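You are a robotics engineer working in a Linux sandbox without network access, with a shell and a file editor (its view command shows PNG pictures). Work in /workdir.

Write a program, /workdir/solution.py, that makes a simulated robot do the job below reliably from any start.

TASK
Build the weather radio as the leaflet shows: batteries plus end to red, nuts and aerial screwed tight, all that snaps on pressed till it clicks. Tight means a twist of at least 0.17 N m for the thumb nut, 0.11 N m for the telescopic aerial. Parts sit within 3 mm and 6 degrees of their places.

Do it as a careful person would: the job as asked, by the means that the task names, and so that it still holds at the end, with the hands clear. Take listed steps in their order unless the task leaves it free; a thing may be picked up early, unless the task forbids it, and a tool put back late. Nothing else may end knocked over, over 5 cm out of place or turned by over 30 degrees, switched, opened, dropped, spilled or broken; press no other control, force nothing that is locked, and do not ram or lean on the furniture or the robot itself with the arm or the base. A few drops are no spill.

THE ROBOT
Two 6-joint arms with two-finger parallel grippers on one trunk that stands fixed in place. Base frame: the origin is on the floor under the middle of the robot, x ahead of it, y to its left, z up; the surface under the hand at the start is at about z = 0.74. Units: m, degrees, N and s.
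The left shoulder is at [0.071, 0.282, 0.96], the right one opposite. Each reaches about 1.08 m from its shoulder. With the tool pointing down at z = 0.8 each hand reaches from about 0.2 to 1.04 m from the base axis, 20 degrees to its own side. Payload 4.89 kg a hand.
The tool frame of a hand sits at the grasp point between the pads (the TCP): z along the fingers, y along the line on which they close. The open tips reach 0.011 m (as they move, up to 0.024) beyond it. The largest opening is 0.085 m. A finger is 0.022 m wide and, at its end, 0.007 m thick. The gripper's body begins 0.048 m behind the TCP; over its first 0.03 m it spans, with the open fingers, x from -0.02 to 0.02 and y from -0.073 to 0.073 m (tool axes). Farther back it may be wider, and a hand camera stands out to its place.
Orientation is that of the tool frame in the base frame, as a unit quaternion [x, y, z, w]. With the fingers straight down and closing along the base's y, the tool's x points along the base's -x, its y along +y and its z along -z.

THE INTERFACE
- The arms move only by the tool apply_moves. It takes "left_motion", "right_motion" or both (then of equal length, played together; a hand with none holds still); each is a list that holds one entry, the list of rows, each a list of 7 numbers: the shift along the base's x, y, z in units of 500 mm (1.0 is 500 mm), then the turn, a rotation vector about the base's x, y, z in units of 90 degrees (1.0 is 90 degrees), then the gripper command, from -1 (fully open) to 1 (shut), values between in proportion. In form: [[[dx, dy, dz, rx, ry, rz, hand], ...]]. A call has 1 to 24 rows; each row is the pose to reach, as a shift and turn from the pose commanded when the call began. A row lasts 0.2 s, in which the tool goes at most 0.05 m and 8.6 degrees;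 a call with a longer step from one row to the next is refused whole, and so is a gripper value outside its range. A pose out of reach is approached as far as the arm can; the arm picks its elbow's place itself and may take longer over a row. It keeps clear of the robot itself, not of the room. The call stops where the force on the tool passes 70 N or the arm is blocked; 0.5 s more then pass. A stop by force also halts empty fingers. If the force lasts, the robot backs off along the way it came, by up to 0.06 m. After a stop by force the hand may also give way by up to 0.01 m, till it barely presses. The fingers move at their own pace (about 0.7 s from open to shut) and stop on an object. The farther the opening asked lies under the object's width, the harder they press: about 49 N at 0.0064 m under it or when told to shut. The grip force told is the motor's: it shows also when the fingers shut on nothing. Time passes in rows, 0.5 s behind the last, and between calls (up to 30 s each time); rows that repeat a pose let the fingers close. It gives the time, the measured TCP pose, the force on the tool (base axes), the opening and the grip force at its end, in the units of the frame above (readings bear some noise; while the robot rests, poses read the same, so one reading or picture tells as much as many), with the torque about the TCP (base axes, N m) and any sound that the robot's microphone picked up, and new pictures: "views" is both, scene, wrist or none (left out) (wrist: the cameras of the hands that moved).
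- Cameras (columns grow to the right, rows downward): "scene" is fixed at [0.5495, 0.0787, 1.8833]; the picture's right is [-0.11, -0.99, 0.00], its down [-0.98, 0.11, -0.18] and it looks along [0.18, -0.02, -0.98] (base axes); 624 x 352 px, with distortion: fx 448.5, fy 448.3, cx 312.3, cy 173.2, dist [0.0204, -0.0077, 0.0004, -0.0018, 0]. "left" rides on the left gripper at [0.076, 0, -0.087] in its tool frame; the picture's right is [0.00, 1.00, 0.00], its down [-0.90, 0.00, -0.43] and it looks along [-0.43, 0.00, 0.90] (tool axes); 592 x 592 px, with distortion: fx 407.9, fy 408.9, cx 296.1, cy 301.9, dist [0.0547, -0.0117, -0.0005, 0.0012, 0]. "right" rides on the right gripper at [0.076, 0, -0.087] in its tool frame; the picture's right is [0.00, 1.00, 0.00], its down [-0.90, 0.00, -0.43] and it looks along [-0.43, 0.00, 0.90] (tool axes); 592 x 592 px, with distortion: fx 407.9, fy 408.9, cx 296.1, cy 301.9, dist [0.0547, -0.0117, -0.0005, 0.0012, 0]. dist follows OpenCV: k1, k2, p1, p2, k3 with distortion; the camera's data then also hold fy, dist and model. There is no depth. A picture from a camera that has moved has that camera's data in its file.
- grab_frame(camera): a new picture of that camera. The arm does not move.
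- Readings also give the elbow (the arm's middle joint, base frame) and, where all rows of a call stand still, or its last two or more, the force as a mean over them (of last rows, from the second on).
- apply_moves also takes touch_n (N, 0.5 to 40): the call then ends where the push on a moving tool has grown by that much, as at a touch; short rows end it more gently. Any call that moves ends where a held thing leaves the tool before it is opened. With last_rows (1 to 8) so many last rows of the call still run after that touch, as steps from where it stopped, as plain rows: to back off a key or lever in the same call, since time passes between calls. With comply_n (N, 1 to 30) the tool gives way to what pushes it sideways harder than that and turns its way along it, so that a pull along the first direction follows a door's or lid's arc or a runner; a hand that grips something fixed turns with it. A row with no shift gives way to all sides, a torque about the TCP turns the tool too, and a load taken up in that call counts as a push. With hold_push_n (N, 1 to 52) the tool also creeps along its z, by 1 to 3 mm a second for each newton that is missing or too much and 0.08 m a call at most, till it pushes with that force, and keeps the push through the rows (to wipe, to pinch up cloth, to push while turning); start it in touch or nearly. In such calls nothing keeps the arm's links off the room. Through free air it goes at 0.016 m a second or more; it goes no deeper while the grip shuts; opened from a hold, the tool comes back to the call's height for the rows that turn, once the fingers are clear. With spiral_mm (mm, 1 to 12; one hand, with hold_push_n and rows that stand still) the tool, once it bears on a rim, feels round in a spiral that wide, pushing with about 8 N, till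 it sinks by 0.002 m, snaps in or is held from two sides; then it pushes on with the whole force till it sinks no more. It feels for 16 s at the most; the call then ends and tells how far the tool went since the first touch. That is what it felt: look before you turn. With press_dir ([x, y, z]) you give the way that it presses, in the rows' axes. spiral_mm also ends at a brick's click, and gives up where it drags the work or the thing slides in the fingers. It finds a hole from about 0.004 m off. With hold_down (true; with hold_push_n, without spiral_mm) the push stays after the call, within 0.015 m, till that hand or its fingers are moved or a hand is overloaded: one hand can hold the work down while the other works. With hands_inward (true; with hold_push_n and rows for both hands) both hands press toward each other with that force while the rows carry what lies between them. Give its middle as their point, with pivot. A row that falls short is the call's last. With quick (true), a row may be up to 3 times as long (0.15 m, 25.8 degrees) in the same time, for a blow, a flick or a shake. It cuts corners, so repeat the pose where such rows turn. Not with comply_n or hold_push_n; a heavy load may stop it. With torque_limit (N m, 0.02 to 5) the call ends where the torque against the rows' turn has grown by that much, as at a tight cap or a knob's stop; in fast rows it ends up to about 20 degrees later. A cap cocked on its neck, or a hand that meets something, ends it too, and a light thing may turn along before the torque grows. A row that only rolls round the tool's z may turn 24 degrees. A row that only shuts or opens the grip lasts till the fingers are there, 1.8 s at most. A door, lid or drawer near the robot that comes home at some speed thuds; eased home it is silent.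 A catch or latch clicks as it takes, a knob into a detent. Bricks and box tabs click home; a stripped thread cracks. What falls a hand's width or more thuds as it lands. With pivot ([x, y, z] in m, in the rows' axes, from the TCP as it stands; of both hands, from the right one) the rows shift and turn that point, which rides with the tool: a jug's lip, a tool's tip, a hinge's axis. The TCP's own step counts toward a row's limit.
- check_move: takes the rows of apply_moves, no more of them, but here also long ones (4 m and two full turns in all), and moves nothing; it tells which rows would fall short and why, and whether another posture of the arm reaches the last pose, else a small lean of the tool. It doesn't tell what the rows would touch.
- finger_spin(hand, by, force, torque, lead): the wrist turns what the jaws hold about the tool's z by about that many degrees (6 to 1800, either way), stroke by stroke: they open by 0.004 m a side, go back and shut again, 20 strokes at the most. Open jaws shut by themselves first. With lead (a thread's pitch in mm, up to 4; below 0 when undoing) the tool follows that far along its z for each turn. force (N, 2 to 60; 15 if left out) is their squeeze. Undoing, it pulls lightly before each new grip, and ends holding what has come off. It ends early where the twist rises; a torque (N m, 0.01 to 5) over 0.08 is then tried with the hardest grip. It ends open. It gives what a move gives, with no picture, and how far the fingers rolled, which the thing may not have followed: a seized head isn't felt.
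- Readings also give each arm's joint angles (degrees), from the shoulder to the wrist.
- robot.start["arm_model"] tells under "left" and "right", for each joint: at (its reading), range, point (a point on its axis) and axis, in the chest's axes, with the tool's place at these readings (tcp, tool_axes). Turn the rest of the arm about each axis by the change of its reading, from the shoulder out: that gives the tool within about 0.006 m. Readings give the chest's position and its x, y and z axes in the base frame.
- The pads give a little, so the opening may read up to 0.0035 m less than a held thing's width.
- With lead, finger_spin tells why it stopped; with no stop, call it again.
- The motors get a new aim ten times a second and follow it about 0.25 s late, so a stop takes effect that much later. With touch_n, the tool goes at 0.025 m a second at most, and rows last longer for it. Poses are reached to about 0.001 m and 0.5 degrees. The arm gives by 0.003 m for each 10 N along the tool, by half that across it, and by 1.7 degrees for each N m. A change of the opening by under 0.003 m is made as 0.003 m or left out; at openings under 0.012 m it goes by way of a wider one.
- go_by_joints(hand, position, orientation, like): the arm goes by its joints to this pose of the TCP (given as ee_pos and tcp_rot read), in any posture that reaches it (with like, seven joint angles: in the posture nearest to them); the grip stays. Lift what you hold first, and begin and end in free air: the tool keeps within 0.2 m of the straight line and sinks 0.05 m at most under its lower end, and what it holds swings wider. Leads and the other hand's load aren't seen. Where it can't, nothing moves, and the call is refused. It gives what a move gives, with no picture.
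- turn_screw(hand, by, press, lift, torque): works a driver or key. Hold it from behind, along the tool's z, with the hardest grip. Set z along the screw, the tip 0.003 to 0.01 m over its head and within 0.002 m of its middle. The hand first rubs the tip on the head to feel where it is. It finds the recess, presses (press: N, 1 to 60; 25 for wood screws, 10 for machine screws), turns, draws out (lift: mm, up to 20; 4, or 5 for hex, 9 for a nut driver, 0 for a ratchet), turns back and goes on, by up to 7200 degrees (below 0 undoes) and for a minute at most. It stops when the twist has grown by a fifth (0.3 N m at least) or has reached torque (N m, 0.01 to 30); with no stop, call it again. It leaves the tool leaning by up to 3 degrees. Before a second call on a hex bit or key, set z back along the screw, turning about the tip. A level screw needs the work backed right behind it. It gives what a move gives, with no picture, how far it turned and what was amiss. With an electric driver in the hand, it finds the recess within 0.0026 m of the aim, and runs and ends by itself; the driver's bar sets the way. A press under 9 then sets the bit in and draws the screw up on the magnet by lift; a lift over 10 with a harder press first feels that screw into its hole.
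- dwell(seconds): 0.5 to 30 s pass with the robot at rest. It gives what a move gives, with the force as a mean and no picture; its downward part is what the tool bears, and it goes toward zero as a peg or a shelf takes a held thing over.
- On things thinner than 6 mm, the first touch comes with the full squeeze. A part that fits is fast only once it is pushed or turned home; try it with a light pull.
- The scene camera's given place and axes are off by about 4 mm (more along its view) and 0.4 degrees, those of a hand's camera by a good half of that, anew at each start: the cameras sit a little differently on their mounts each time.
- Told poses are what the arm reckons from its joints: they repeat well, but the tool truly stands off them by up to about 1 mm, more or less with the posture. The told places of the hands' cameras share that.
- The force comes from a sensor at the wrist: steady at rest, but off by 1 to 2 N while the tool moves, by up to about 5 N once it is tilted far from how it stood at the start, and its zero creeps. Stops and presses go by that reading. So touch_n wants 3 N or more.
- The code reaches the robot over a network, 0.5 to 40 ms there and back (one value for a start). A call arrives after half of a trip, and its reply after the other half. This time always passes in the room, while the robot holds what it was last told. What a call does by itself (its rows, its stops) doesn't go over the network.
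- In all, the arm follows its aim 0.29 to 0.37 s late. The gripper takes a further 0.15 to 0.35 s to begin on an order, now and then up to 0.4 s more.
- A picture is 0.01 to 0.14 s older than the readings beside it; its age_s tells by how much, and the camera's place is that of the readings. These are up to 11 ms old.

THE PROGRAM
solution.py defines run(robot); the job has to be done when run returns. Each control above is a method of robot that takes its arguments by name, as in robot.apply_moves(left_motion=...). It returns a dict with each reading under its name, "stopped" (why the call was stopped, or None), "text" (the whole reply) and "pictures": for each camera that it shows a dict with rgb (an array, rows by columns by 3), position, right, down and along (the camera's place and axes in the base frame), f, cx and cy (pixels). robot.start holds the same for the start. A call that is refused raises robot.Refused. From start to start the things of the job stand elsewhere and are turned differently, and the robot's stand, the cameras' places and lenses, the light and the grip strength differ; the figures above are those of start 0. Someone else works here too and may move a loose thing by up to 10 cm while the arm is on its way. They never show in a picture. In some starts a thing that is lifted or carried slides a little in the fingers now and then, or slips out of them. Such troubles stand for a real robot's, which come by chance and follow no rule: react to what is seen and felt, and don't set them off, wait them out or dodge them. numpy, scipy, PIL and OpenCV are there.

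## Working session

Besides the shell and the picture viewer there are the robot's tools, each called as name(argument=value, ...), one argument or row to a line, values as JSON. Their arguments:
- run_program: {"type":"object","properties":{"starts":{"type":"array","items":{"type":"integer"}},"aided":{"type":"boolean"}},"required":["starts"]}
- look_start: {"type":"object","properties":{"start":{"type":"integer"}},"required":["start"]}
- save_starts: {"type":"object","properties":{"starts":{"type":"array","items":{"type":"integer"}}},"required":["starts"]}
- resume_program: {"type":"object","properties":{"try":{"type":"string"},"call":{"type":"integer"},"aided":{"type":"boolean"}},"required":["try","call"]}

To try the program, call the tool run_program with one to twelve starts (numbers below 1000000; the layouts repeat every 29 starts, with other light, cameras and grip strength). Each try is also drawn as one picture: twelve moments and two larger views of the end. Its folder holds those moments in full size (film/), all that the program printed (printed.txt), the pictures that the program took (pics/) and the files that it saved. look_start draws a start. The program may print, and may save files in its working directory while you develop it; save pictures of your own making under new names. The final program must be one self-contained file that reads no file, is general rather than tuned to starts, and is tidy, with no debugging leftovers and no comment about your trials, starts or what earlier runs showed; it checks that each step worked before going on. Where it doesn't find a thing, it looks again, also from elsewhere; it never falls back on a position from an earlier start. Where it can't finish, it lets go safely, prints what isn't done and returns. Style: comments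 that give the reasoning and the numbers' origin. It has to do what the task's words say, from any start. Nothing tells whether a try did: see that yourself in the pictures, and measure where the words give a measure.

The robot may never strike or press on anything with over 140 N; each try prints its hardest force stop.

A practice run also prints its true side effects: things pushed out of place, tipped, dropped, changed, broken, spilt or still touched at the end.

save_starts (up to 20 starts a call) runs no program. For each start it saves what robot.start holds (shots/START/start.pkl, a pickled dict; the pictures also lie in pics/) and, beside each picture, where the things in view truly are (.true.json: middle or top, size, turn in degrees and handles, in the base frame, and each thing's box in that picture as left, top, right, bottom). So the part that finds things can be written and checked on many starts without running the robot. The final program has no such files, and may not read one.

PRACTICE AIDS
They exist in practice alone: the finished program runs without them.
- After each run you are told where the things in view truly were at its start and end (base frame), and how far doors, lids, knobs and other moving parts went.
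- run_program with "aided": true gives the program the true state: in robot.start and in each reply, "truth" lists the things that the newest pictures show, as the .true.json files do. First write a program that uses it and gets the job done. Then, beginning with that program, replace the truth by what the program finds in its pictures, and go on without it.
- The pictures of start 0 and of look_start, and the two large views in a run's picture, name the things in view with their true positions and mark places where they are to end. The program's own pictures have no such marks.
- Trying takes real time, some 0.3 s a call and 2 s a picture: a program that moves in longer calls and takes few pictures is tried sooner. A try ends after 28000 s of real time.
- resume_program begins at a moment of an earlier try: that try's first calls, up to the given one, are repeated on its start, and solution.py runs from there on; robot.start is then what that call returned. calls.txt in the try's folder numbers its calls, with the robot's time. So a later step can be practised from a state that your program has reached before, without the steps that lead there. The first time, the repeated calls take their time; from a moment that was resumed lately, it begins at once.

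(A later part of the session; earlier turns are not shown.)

```bash
cd /workdir && ls -la . src dev && wc -l src/*.py dev/*.py && cat src/a_head.py src/b_shape.py
```

```text
.:
total 64
drwxr-xr-x  8 agent agent  4096 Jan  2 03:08 .
drwxr-xr-x 22 root  root   4096 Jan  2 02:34 ..
drwxr-xr-x  2 agent agent  4096 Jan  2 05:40 dev
drwxr-xr-x  2 agent agent  4096 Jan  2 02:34 pics
drwxr-xr-x 27 agent agent  4096 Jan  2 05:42 runs
drwxr-xr-x 31 agent agent  4096 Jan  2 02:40 shots
-rw-r--r--  1 agent agent 32477 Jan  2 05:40 solution.py
drwxr-xr-x  2 agent agent  4096 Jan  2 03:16 src
drwxr-xr-x  3 agent agent  4096 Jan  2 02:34 start0

dev:
total 5428
drwxr-xr-x 2 agent agent    4096 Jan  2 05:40 .
drwxr-xr-x 8 agent agent    4096 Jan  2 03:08 ..
-rw-r--r-- 1 agent agent    6584 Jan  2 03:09 G0.pkl
-rw-r--r-- 1 agent agent     442 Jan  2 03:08 M0.pkl
-rw-r--r-- 1 agent agent     442 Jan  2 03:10 M1.pkl
-rw-r--r-- 1 agent agent    3201 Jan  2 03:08 ba.py
-rw-r--r-- 1 agent agent    4694 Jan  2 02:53 base.py
-rw-r--r-- 1 agent agent     761 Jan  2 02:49 crop.py
-rw-r--r-- 1 agent agent    2011 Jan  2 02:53 e1.py
-rw-r--r-- 1 agent agent    1318 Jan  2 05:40 e10.py
-rw-r--r-- 1 agent agent    2076 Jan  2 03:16 e2.py
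-rw-r--r-- 1 agent agent    1757 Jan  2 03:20 e3.py
-rw-r--r-- 1 agent agent    1847 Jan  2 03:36 e4.py
-rw-r--r-- 1 agent agent    2925 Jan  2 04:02 e5.py
-rw-r--r-- 1 agent agent    2157 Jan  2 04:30 e6.py
-rw-r--r-- 1 agent agent    2042 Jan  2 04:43 e7.py
-rw-r--r-- 1 agent agent    1140 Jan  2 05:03 e8.py
-rw-r--r-- 1 agent agent    1382 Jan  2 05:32 e9.py
-rw-r--r-- 1 agent agent    1021 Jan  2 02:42 geo.py
-rw-r--r-- 1 agent agent    1494 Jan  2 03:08 lib.py
-rw-r--r-- 1 agent agent 2777398 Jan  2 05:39 m.png
-rw-r--r-- 1 agent agent 2616500 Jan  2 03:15 m1.png
-rw-r--r-- 1 agent agent     327 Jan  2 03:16 mk.py
-rw-r--r-- 1 agent agent     299 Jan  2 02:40 mont.py
-rw-r--r-- 1 agent agent     921 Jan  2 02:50 mos.py
-rw-r--r-- 1 agent agent     815 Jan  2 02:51 ortho.py
-rw-r--r-- 1 agent agent    1278 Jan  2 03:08 shapes0.py
-rw-r--r-- 1 agent agent    1145 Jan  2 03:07 side.py
-rw-r--r-- 1 agent agent    1062 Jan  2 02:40 stats.py
-rw-r--r-- 1 agent agent    1240 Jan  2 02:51 t1.py
-rw-r--r-- 1 agent agent     475 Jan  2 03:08 t2.py
-rw-r--r-- 1 agent agent    1451 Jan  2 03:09 t3.py
-rw-r--r-- 1 agent agent    3847 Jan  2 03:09 t4.py
-rw-r--r-- 1 agent agent    4988 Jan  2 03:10 t5.py
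-rw-r--r-- 1 agent agent     780 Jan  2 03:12 t6.py
-rw-r--r-- 1 agent agent     700 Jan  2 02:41 v.py
-rw-r--r-- 1 agent agent    4132 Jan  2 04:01 x.py

src:
total 40
drwxr-xr-x 2 agent agent 4096 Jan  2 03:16 .
drwxr-xr-x 8 agent agent 4096 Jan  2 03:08 ..
-rw-r--r-- 1 agent agent 1654 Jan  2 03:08 a_head.py
-rw-r--r-- 1 agent agent 5580 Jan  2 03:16 b_shape.py
-rw-r--r-- 1 agent agent 7478 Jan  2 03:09 c_view.py
-rw-r--r-- 1 agent agent 4011 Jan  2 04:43 d_parts.py
-rw-r--r-- 1 agent agent 7706 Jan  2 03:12 e_arm.py
   58 src/a_head.py
  105 src/b_shape.py
  138 src/c_view.py
   55 src/d_parts.py
  143 src/e_arm.py
   46 dev/ba.py
   91 dev/base.py
   13 dev/crop.py
   34 dev/e1.py
   18 dev/e10.py
   32 dev/e2.py
   31 dev/e3.py
   35 dev/e4.py
   38 dev/e5.py
   34 dev/e6.py
   35 dev/e7.py
   17 dev/e8.py
   23 dev/e9.py
   18 dev/geo.py
   27 dev/lib.py
    5 dev/mk.py
    5 dev/mont.py
   19 dev/mos.py
   13 dev/ortho.py
   17 dev/shapes0.py
   17 dev/side.py
   19 dev/stats.py
   23 dev/t1.py
   10 dev/t2.py
   21 dev/t3.py
   39 dev/t4.py
   56 dev/t5.py
   14 dev/t6.py
   12 dev/v.py
   69 dev/x.py
 1330 total
"""Builds the weather radio of the leaflet with two arms and their hand cameras."""
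import itertools

import cv2
import numpy as np
from scipy.spatial.transform import Rotation

MM = 0.001
TABLE = 0.74                                  # height of the work top, from the robot's description
X, Y, Z = np.eye(3)


# ---------------------------------------------------------------------------------------------
# Poses: 4 x 4 matrices, metres
# ---------------------------------------------------------------------------------------------

def pose(at=(0, 0, 0), turn=None):
    T = np.eye(4)
    T[:3, 3] = at
    if turn is not None:
        T[:3, :3] = turn
    return T


def spin(axis, degrees):
    """A turn about an axis through the origin."""
    return pose(turn=Rotation.from_rotvec(np.radians(degrees) * np.asarray(axis, float)).as_matrix())


def inverse(T):
    return pose(-T[:3, :3].T @ T[:3, 3], T[:3, :3].T)


def carry(T, points):
    return np.asarray(points) @ T[:3, :3].T + T[:3, 3]


def unit(v):
    return v / np.maximum(np.linalg.norm(v, axis=-1, keepdims=True), 1e-12)


def twisted(T, twist, about):
    """T shifted by twist[:3] and turned by the rotation vector twist[3:] about a point."""
    return pose(about + twist[:3], Rotation.from_rotvec(twist[3:]).as_matrix()) @ pose(-about) @ T


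def turn_between(A, B):
    """The rotation vector, in base axes and degrees, that takes pose A to pose B."""
    return Rotation.from_matrix(B[:3, :3] @ A[:3, :3].T).as_rotvec(degrees=True)


def angle(a, b):
    return np.degrees(np.arccos(np.clip(unit(a) @ unit(b), -1, 1)))


def raised(T, height):
    return pose(height * Z) @ T


# ---------------------------------------------------------------------------------------------
# Shapes: unions of boxes and upright cylinders, given in mm
# ---------------------------------------------------------------------------------------------

# Colours as the cameras show them, per channel relative to the work top beside them.
COLOURS = {
    'top': (1.0, 1.0, 1.0), 'orange': (1.05, 0.48, 0.29), 'black': (0.3, 0.31, 0.35),
    'red': (0.94, 0.23, 0.22), 'steel': (0.8, 0.85, 0.94), 'white': (1.2, 1.28, 1.42),
    'cream': (1.14, 1.18, 1.24), 'hole': (0.5, 0.5, 0.5), 'green': (0.24, 0.5, 0.36),
    'blue': (0.33, 0.53, 0.91), 'teal': (0.37, 0.81, 1.0), 'brass': (0.75, 0.6, 0.17),
    'yellow': (1.2, 1.0, 0.25), 'copper': (0.75, 0.38, 0.13), 'purple': (0.42, 0.31, 0.7),
    'wood': (1.1, 0.9, 0.65), 'grey': (0.95, 1.0, 1.15),
}
TINT = {name: i for i, name in enumerate(COLOURS)}
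PALETTE = np.array(list(COLOURS.values()))


def box(x, y, z0, z1, length, width, colour):
    return x, y, (z0 + z1) / 2, length / 2, width / 2, (z1 - z0) / 2, -1, TINT[colour]


def disc(x, y, z0, z1, radius, colour, bore=0):
    return x, y, (z0 + z1) / 2, radius, radius, (z1 - z0) / 2, bore, TINT[colour]


class Shape:
    def __init__(self, *solids, spacing=1.5):
        table = np.array(solids, float)
        self.centre, self.half = table[:, :3] * MM, table[:, 3:6] * MM
        self.round, self.bore = table[:, 6] >= 0, np.maximum(table[:, 6], 0) * MM
        self.tint = table[:, 7].astype(int)
        self.low, self.high = (self.centre - self.half).min(0), (self.centre + self.half).max(0)
        self.middle, self.radius = (self.low + self.high) / 2, np.linalg.norm(self.high - self.low) / 2
        self.spacing = spacing * MM
        self._sample_edges()

    def _steps(self, half):
        n = int(2 * half / self.spacing)
        return (np.arange(n) + 0.5) / max(n, 1) * 2 - 1

    def _sample_edges(self):
        """Edge samples as rows (solid, offset in half sizes, direction), and those on cylinder flanks."""
        rims, flanks = [], []
        for i, half in enumerate(self.half):
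            if self.round[i]:
                for size in {1.0, self.bore[i] / half[0]} - {0.0}:
                    a = np.pi * self._steps(np.pi * half[0] * size)
                    rims += [(i, size * c, size * s, end, -s, c, 0)
                             for c, s in zip(np.cos(a), np.sin(a)) for end in (-1, 1)]
                flanks += [(i, side, t) for side in (-1, 1) for t in self._steps(half[2])]
            else:
                for k, a, b in itertools.product(range(3), (-1, 1), (-1, 1)):
                    rims += [(i, *np.roll((t, a, b), k), *np.eye(3)[k]) for t in self._steps(half[k])]
        self.rims, self.flanks = np.array(rims).reshape(-1, 7), np.array(flanks).reshape(-1, 3)

    def edges(self, eye):
        """Points, directions and solids of all that can show as an edge from the eye (own frame)."""
        i, j = self.rims[:, 0].astype(int), self.flanks[:, 0].astype(int)
        towards = (eye - self.centre[j]) * (1, 1, 0)
        near = np.minimum(self.half[j, :1] / np.maximum(np.linalg.norm(towards, axis=1, keepdims=True), 1e-9), 1)
        towards = unit(towards)
        grazing = near * towards + np.sqrt(1 - near ** 2) * np.cross(Z, towards) * self.flanks[:, 1:2]
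        grazing[:, 2] = self.flanks[:, 2]
        solid = np.r_[i, j]
        return (self.centre[solid] + self.half[solid] * np.r_[self.rims[:, 1:4], grazing],
                np.r_[self.rims[:, 4:], np.tile(Z, (len(j), 1))], solid)

    def cast(self, eye, rays):
        """For unit rays from the eye (own frame): distance to the first solid (inf if none), and which."""
        depth, first = np.full(len(rays), np.inf), np.zeros(len(rays), int)
        to_middle = self.middle - eye
        close = np.flatnonzero(to_middle @ to_middle - (rays @ to_middle) ** 2 < self.radius ** 2)
        if not len(close):
            return depth, first
        d = rays[close].astype(np.float32)
        d[d == 0] = 1e-9
        o, half = (eye - self.centre).astype(np.float32), self.half.astype(np.float32)
        enter, leave = np.float32(0), np.float32(np.inf)
        for k in range(3):
            mid, span = -o[:, k] / d[:, k:k + 1], half[:, k] / np.abs(d[:, k:k + 1])
            enter, leave = np.maximum(enter, mid - span), np.minimum(leave, mid + span)
        c = self.round
        flat = (d[:, :2] ** 2).sum(1, keepdims=True)
        mid = -(d[:, :2] @ o[c, :2].T) / flat
        miss = (d[:, :1] * o[c, 1] - d[:, 1:2] * o[c, 0]) ** 2 / flat
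        outer, inner = (np.sqrt(np.maximum(r ** 2 - miss, 0) / flat) for r in (half[c, 0], self.bore[c]))
        t = np.maximum(enter[:, c], mid - outer)
        enter[:, c] = np.where(np.abs(t - mid) < inner, mid + inner, t)
        leave[:, c] = np.minimum(leave[:, c], mid + outer)
        enter[enter >= leave] = np.inf
        depth[close], first[close] = enter.min(1), enter.argmin(1)
        return depth, first

    def distance(self, points):
        """Distance of points (own frame) from the shape; negative inside."""
        q = np.abs(points[:, None] - self.centre)
        across = np.hypot(q[:, self.round, 0], q[:, self.round, 1])
        q -= self.half
        ring = self.bore[self.round] > 0
        q[:, self.round, 0] = np.maximum(across - self.half[self.round, 0],
                                         np.where(ring, self.bore[self.round] - across, -1))
        q[:, self.round, 1] = -1
        return (np.linalg.norm(np.maximum(q, 0), axis=2) + np.minimum(q.max(2), 0)).min(1)
```

```bash
cd /workdir && cat src/c_view.py src/d_parts.py
```

```text
# ---------------------------------------------------------------------------------------------
# Pictures, and fitting shapes to their edges
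# ---------------------------------------------------------------------------------------------

# Edges are sought in brightness and two colour differences. Brightness counts less, as shadows change it.
CONTRAST = np.array([[0.2, 0.2, 0.2], [1.0, -1.0, 0.0], [0.4, 0.4, -0.8]])


class View:
    """An undistorted picture with its camera's pose; its colours are relative to the work top's."""

    def __init__(self, picture):
        self.K = np.array([[picture['f'], 0, picture['cx']], [0, picture['fy'], picture['cy']], [0, 0, 1]])
        rows, columns = picture['rgb'].shape[:2]
        u, v = cv2.initUndistortRectifyMap(self.K, np.asarray(picture['dist'], float), None, self.K,
                                           (columns, rows), cv2.CV_32F)
        self.rgb = cv2.remap(np.float32(picture['rgb']), u, v, cv2.INTER_LINEAR, borderMode=cv2.BORDER_REPLICATE)
        self.hidden = (u < 0) | (v < 0) | (u > columns - 1) | (v > rows - 1)
        axes = Rotation.from_matrix(np.c_[picture['right'], picture['down'], picture['along']])
        self.told = self.T = pose(picture['position'], axes.as_matrix())

    def balance(self, top_colour):
        self.colour = cv2.GaussianBlur(self.rgb, (0, 0), 0.7) / np.float32(top_colour)

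    @property
    def eye(self):
        return self.T[:3, 3]

    def project(self, points):
        p = (np.asarray(points) - self.eye) @ self.T[:3, :3] @ self.K.T
        return p[..., :2] / np.maximum(p[..., 2:], 1e-3)

    def rays(self, pixels):
        return unit(np.c_[pixels, np.ones(len(pixels))] @ np.linalg.inv(self.K).T @ self.T[:3, :3].T)

    def on_level(self, pixels, z):
        rays = self.rays(np.reshape(pixels, (-1, 2)))
        return self.eye + rays * (z - self.eye[2]) / np.minimum(rays[:, 2:], -1e-3)

    def shows(self, pixels):
        rows, columns = self.hidden.shape
        u, v = np.moveaxis(np.round(np.clip(pixels, -1, 9999)).astype(int), -1, 0)
        inside = (u > 3) & (v > 3) & (u < columns - 4) & (v < rows - 4)
        return inside & ~self.hidden[v * inside, u * inside]

    def sample(self, pixels):
        grid = np.float32(pixels).reshape(len(pixels), -1, 2)
        return cv2.remap(self.colour, grid, None, cv2.INTER_LINEAR,
                         borderMode=cv2.BORDER_REPLICATE).reshape(*pixels.shape[:-1], 3)


def cast(bodies, eye, rays):
    """What rays meet first among bodies, (shape, pose) each: distance, body (-1: none) and colour."""
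    depth, body = np.full(len(rays), np.inf), np.full(len(rays), -1)
    tint = np.full(len(rays), TINT['top'])
    for i, (shape, T) in enumerate(bodies):
        d, solid = shape.cast(carry(inverse(T), eye), rays @ T[:3, :3])
        nearer = d < depth
        depth[nearer], body[nearer], tint[nearer] = d[nearer], i, shape.tint[solid[nearer]]
    return depth, body, tint


class Outline:
    """The edges of a shape that a view should show: those with another colour on either side."""

    def __init__(self, view, shape, T, others=(), most=500):
        self.view = view
        points, along, solid = shape.edges(carry(inverse(T), view.eye))
        bodies = [(shape, T), *others]
        index = np.flatnonzero(view.shows(view.project(carry(T, points))))
        index = index[::len(index) // (8 * most) + 1]
        offset = carry(T, points[index]) - view.eye
        index = index[cast(bodies, view.eye, unit(offset))[0] > np.linalg.norm(offset, axis=1) - 0.4 * MM]
        pixel = view.project(carry(T, points[index]))
        normal = unit(view.project(carry(T, points[index] + 1e-4 * along[index])) - pixel)[:, ::-1] * (1, -1)
        ahead, behind = (cast(bodies, view.eye, view.rays(pixel + side * normal))[2] for side in (1.2, -1.2))
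        own = shape.tint[solid[index]]
        keep = np.flatnonzero((ahead != behind) & ((ahead == own) | (behind == own)))
        keep = keep[np.linspace(0, len(keep) - 1, min(len(keep), most)).astype(int)]
        self.index, self.points, self.normal = index[keep], points[index[keep]], normal[keep]
        self.step = (PALETTE[ahead[keep]] - PALETTE[behind[keep]]) @ CONTRAST.T

    def match(self, T, reach):
        """Seeks each edge up to reach pixels aside: offsets in pixels and weights (0: not found)."""
        if not len(self.points):
            return np.zeros(0), np.zeros(0)
        s = np.arange(-reach - 2.0, reach + 3)
        line = self.view.project(carry(T, self.points))[:, None] + s[:, None] * self.normal[:, None]
        colour = self.view.sample(line) @ CONTRAST.T
        change = colour[:, 2:] - colour[:, :-2]
        rise = (change * unit(self.step)[:, None]).sum(2)
        # A change of another hue than expected is some other edge, and a nearer edge is the likelier one.
        likeness = np.maximum(rise, 0) / (np.linalg.norm(change, axis=2) + 1e-6)
        peak = (rise[:, 1:-1] >= rise[:, :-2]) & (rise[:, 1:-1] >= rise[:, 2:])
        merit = (rise * likeness ** 2)[:, 1:-1] * peak * (1 - 0.5 * (s[2:-2] / reach) ** 2)
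        n, k = np.arange(len(line)), merit.argmax(1)
        a, b, c = rise[n, k], rise[n, k + 1], rise[n, k + 2]
        offset = s[k + 2] + np.clip(0.5 * (a - c) / np.minimum(a - 2 * b + c, -1e-6), -0.5, 0.5)
        # A blurred edge makes about a third of its step within the 2 pixels compared.
        strength = merit[n, k] / (0.25 * np.linalg.norm(self.step, axis=1))
        weight = np.clip(strength, 0, 1) * np.clip(merit[n, k] / 0.05, 0, 1)
        return offset, weight * (strength > 0.25) * self.view.shows(line[:, [0, -1]]).all(1)

    def slopes(self, T, about):
        """How far each edge moves along its normal, in pixels, per twist of the shape about a point."""
        view, points = self.view, carry(T, self.points)
        depth = (points - view.eye) @ view.T[:3, 2]
        n = self.normal * np.diag(view.K)[:2]
        across = -(self.normal * (view.project(points) - view.K[:2, 2])).sum(1)
        g = np.c_[n, across] / depth[:, None] @ view.T[:3, :3].T
        return np.c_[g, np.cross(points - about, g)]


def robust(offset, weight, reach):
    """Cauchy weights whose scale shrinks with the search."""
    return weight / (1 + (offset / max(0.7, reach / 3)) ** 2)


def fit(views, shape, T, leeway, others=(), reaches=(12, 8, 5, 3, 3), most=500):
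    """Moves a shape till its edges lie on those of the views. leeway: how far it is expected to be off,
    as a shift (m) and a turn (rad) in base axes. Returns the pose and the share of edges found."""
    stiffness = 1 / np.square(leeway)
    moved, share = np.zeros(6), 0.0
    for reach in reaches:
        outlines = [Outline(view, shape, T, others, most) for view in views]
        if sum(len(o.points) for o in outlines) < 12:
            return T, 0.0
        for _ in range(2):
            about = carry(T, shape.middle)
            offset, weight = map(np.concatenate, zip(*(o.match(T, reach) for o in outlines)))
            J = np.vstack([o.slopes(T, about) for o in outlines])
            w = robust(offset, weight, reach) / 10          # neighbouring samples err alike, some ten in a row
            twist = np.linalg.solve(J.T @ (J * w[:, None]) + np.diag(stiffness), J.T @ (w * offset) - stiffness * moved)
            T, moved = twisted(T, twist, about), moved + twist
            share = np.mean((weight > 0) * np.exp(-0.5 * ((offset - J @ twist) / 1.5) ** 2))
    return T, share



# ---------------------------------------------------------------------------------------------
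# The kit, as measured on close-up pictures. The chassis' x points to its battery bay.
# ---------------------------------------------------------------------------------------------

NUT_STUDS, AERIAL_STUD, LAMP = [(-122, -11), (45, -13)], (-122, 62), (45, -58)
SHAFTS, DYNAMO_AT, CELL_ROWS = [(-95, -46), (-52, -46), (-2, -46)], (20, 36), (-43.2, 0, 43.2)

CHASSIS = Shape(
    box(0, 0, 2, 6, 279, 159, 'orange'), box(64, 0, 6, 41.5, 4, 154, 'orange'),
    *[box(0, s * 78.5, 2, 41.5, 280, 3, 'orange') for s in (-1, 1)],
    *[box(s * 138.5, 0, 2, 41.5, 3, 160, 'orange') for s in (-1, 1)],
    disc(-90, 25, 6, 20, 20, 'black', 16), disc(*LAMP, 6, 42, 9, 'black', 5),
    *[disc(*at, 6, 42, 7, 'black') for at in NUT_STUDS + [AERIAL_STUD]],
    *[disc(*at, 42, 57, 3, 'steel') for at in NUT_STUDS + [AERIAL_STUD]],
    *[disc(x, -46, 6, 18, 8, 'black') for x in (-74, -28)], *[disc(x, -46, 18, 27, 2, 'steel') for x in (-74, -28)],
    *[box(x, -46, 6, 18, 6, 36, 'black') for x in (-106, 10)],
    *[box(20, 36 + s * 22.75, 6, 12, 49, 3.5, 'black') for s in (-1, 1)],
    *[box(20 + s * 22.75, 36, 6, 12, 3.5, 49, 'black') for s in (-1, 1)],
    *[box(-34.3, y, 6, 21.5, 17, 6, 'black') for y in (8, 60)],
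    *[box(-34.3 + s * 7.1, y, 21.5, 30, 2.5, 6, 'black') for y in (8, 60) for s in (-1, 1)],
    *[box(-34.3, y, 6, 29, 9.5, 2.5, 'black') for y in (-1.5, 69.7)],
    *[solid for y in CELL_ROWS for solid in (
        box(102, y, 6, 13.7, 40, 32, 'black'), box(130, y, 6, 34.4, 4, 17.5, 'red'),
        box(73.7, y, 6, 34.4, 4, 17.5, 'black'),
        *[box(102 + a * 17, y + b * 15, 13.7, 25.5, 5.5, 2.5, 'black') for a in (-1, 1) for b in (-1, 1)])],
    spacing=2)
PANEL = Shape(
    box(-38.5, 0, 0, 4, 203, 160, 'cream'), box(-38.2, 22, 17.5, 28, 12, 78, 'black'),
    *[box(-38.2, y, 4, 17.5, 11, 10, 'black') for y in (-12, 56)],
    disc(*LAMP, 4, 9.5, 11.5, 'black', 8.5), disc(*LAMP, 4, 4.1, 8.5, 'hole'),
    *[disc(*at, 4, 4.1, 3.4, 'hole') for at in NUT_STUDS], disc(*AERIAL_STUD, 4, 4.1, 4.3, 'hole'),
    *[disc(*at, 4, 4.1, 5.1, 'hole') for at in SHAFTS + [DYNAMO_AT]],
    *[box(-90, 25 + y, 4, 4.1, 2 * np.sqrt(27 ** 2 - y ** 2), 2.2, 'black') for y in range(-24, 25, 6)], spacing=2)
BOARD = Shape(
    box(0, 0, 0, 4, 128, 42, 'green'), box(46, 0, 4, 21, 28, 28, 'steel'), box(-25, -14.5, 4, 6, 18, 7, 'black'),
    *[box(x, 0, 4, 21, 18, 18, 'steel') for x in (-47, -4)], *[disc(x, 0, 21, 41, 2.8, 'brass') for x in (-47, -4, 46)],
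    *[disc(x, y, 4, 13.7, 3.3, colour)
      for x, y, colour in ((-30, 14, 'blue'), (-20, 14, 'blue'), (25, 14, 'copper'), (16, -14, 'black'))])
SPEAKER = Shape(disc(0, 0, 0, 15, 15, 'black'), disc(0, 0, 15, 22, 19, 'steel'), disc(0, 0, 22, 32.6, 27, 'steel'),
                disc(0, 0, 32.6, 32.8, 24.3, 'black'))
DYNAMO = Shape(box(0, 0, 0, 20, 39.6, 39.6, 'blue'), disc(0, 0, 20, 32, 17, 'steel'), disc(0, 0, 32, 53, 3, 'steel'))
ROD = Shape(disc(0, 0, -33, 33, 5, 'black'), disc(0, 0, -15, 15, 7.8, 'copper'))
BATTERY = Shape(disc(0, 0, -25, 11.8, 12.8, 'purple'), disc(0, 0, 11.8, 23, 12.8, 'white'), disc(0, 0, 23, 25, 3.3, 'steel'))
LID = Shape(box(0, 0, 5, 9, 75, 160, 'orange'), box(0, 0, 9, 24, 10, 50, 'orange'),
            *[box(s * 33, 0, 0, 5, 3, 150, 'orange') for s in (-1, 1)])
NUT = Shape(disc(0, 0, 0, 14.5, 12.5, 'brass'))
SMALL_KNOB = Shape(disc(0, 0, 0, 16, 10.9, 'black'))
TUNING_KNOB = Shape(disc(0, 0, 0, 16, 16.9, 'teal'))
CRANK = Shape(disc(0, 0, 0, 16.5, 11, 'black'), box(18, 0, 0, 5.8, 30, 10, 'black'), disc(27.7, 0, 5.8, 26.3, 5.6, 'yellow'))
BULB = Shape(disc(0, 0, 0, 12, 4.5, 'steel'), disc(0, 0, 12, 28, 7, 'white'), disc(0, 0, 28, 33.5, 4.8, 'white'), spacing=1)
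CAP = Shape(disc(0, 0, 0, 23, 14.9, 'red'), disc(0, 0, 23, 27.5, 12.3, 'red'))
AERIAL = Shape(disc(0, 0, 0, 34, 9, 'black'), disc(0, 0, 34, 112, 3.5, 'steel'), disc(0, 0, 112, 126, 2.6, 'steel'),
               disc(0, 0, 126, 134, 4.4, 'steel'))
```

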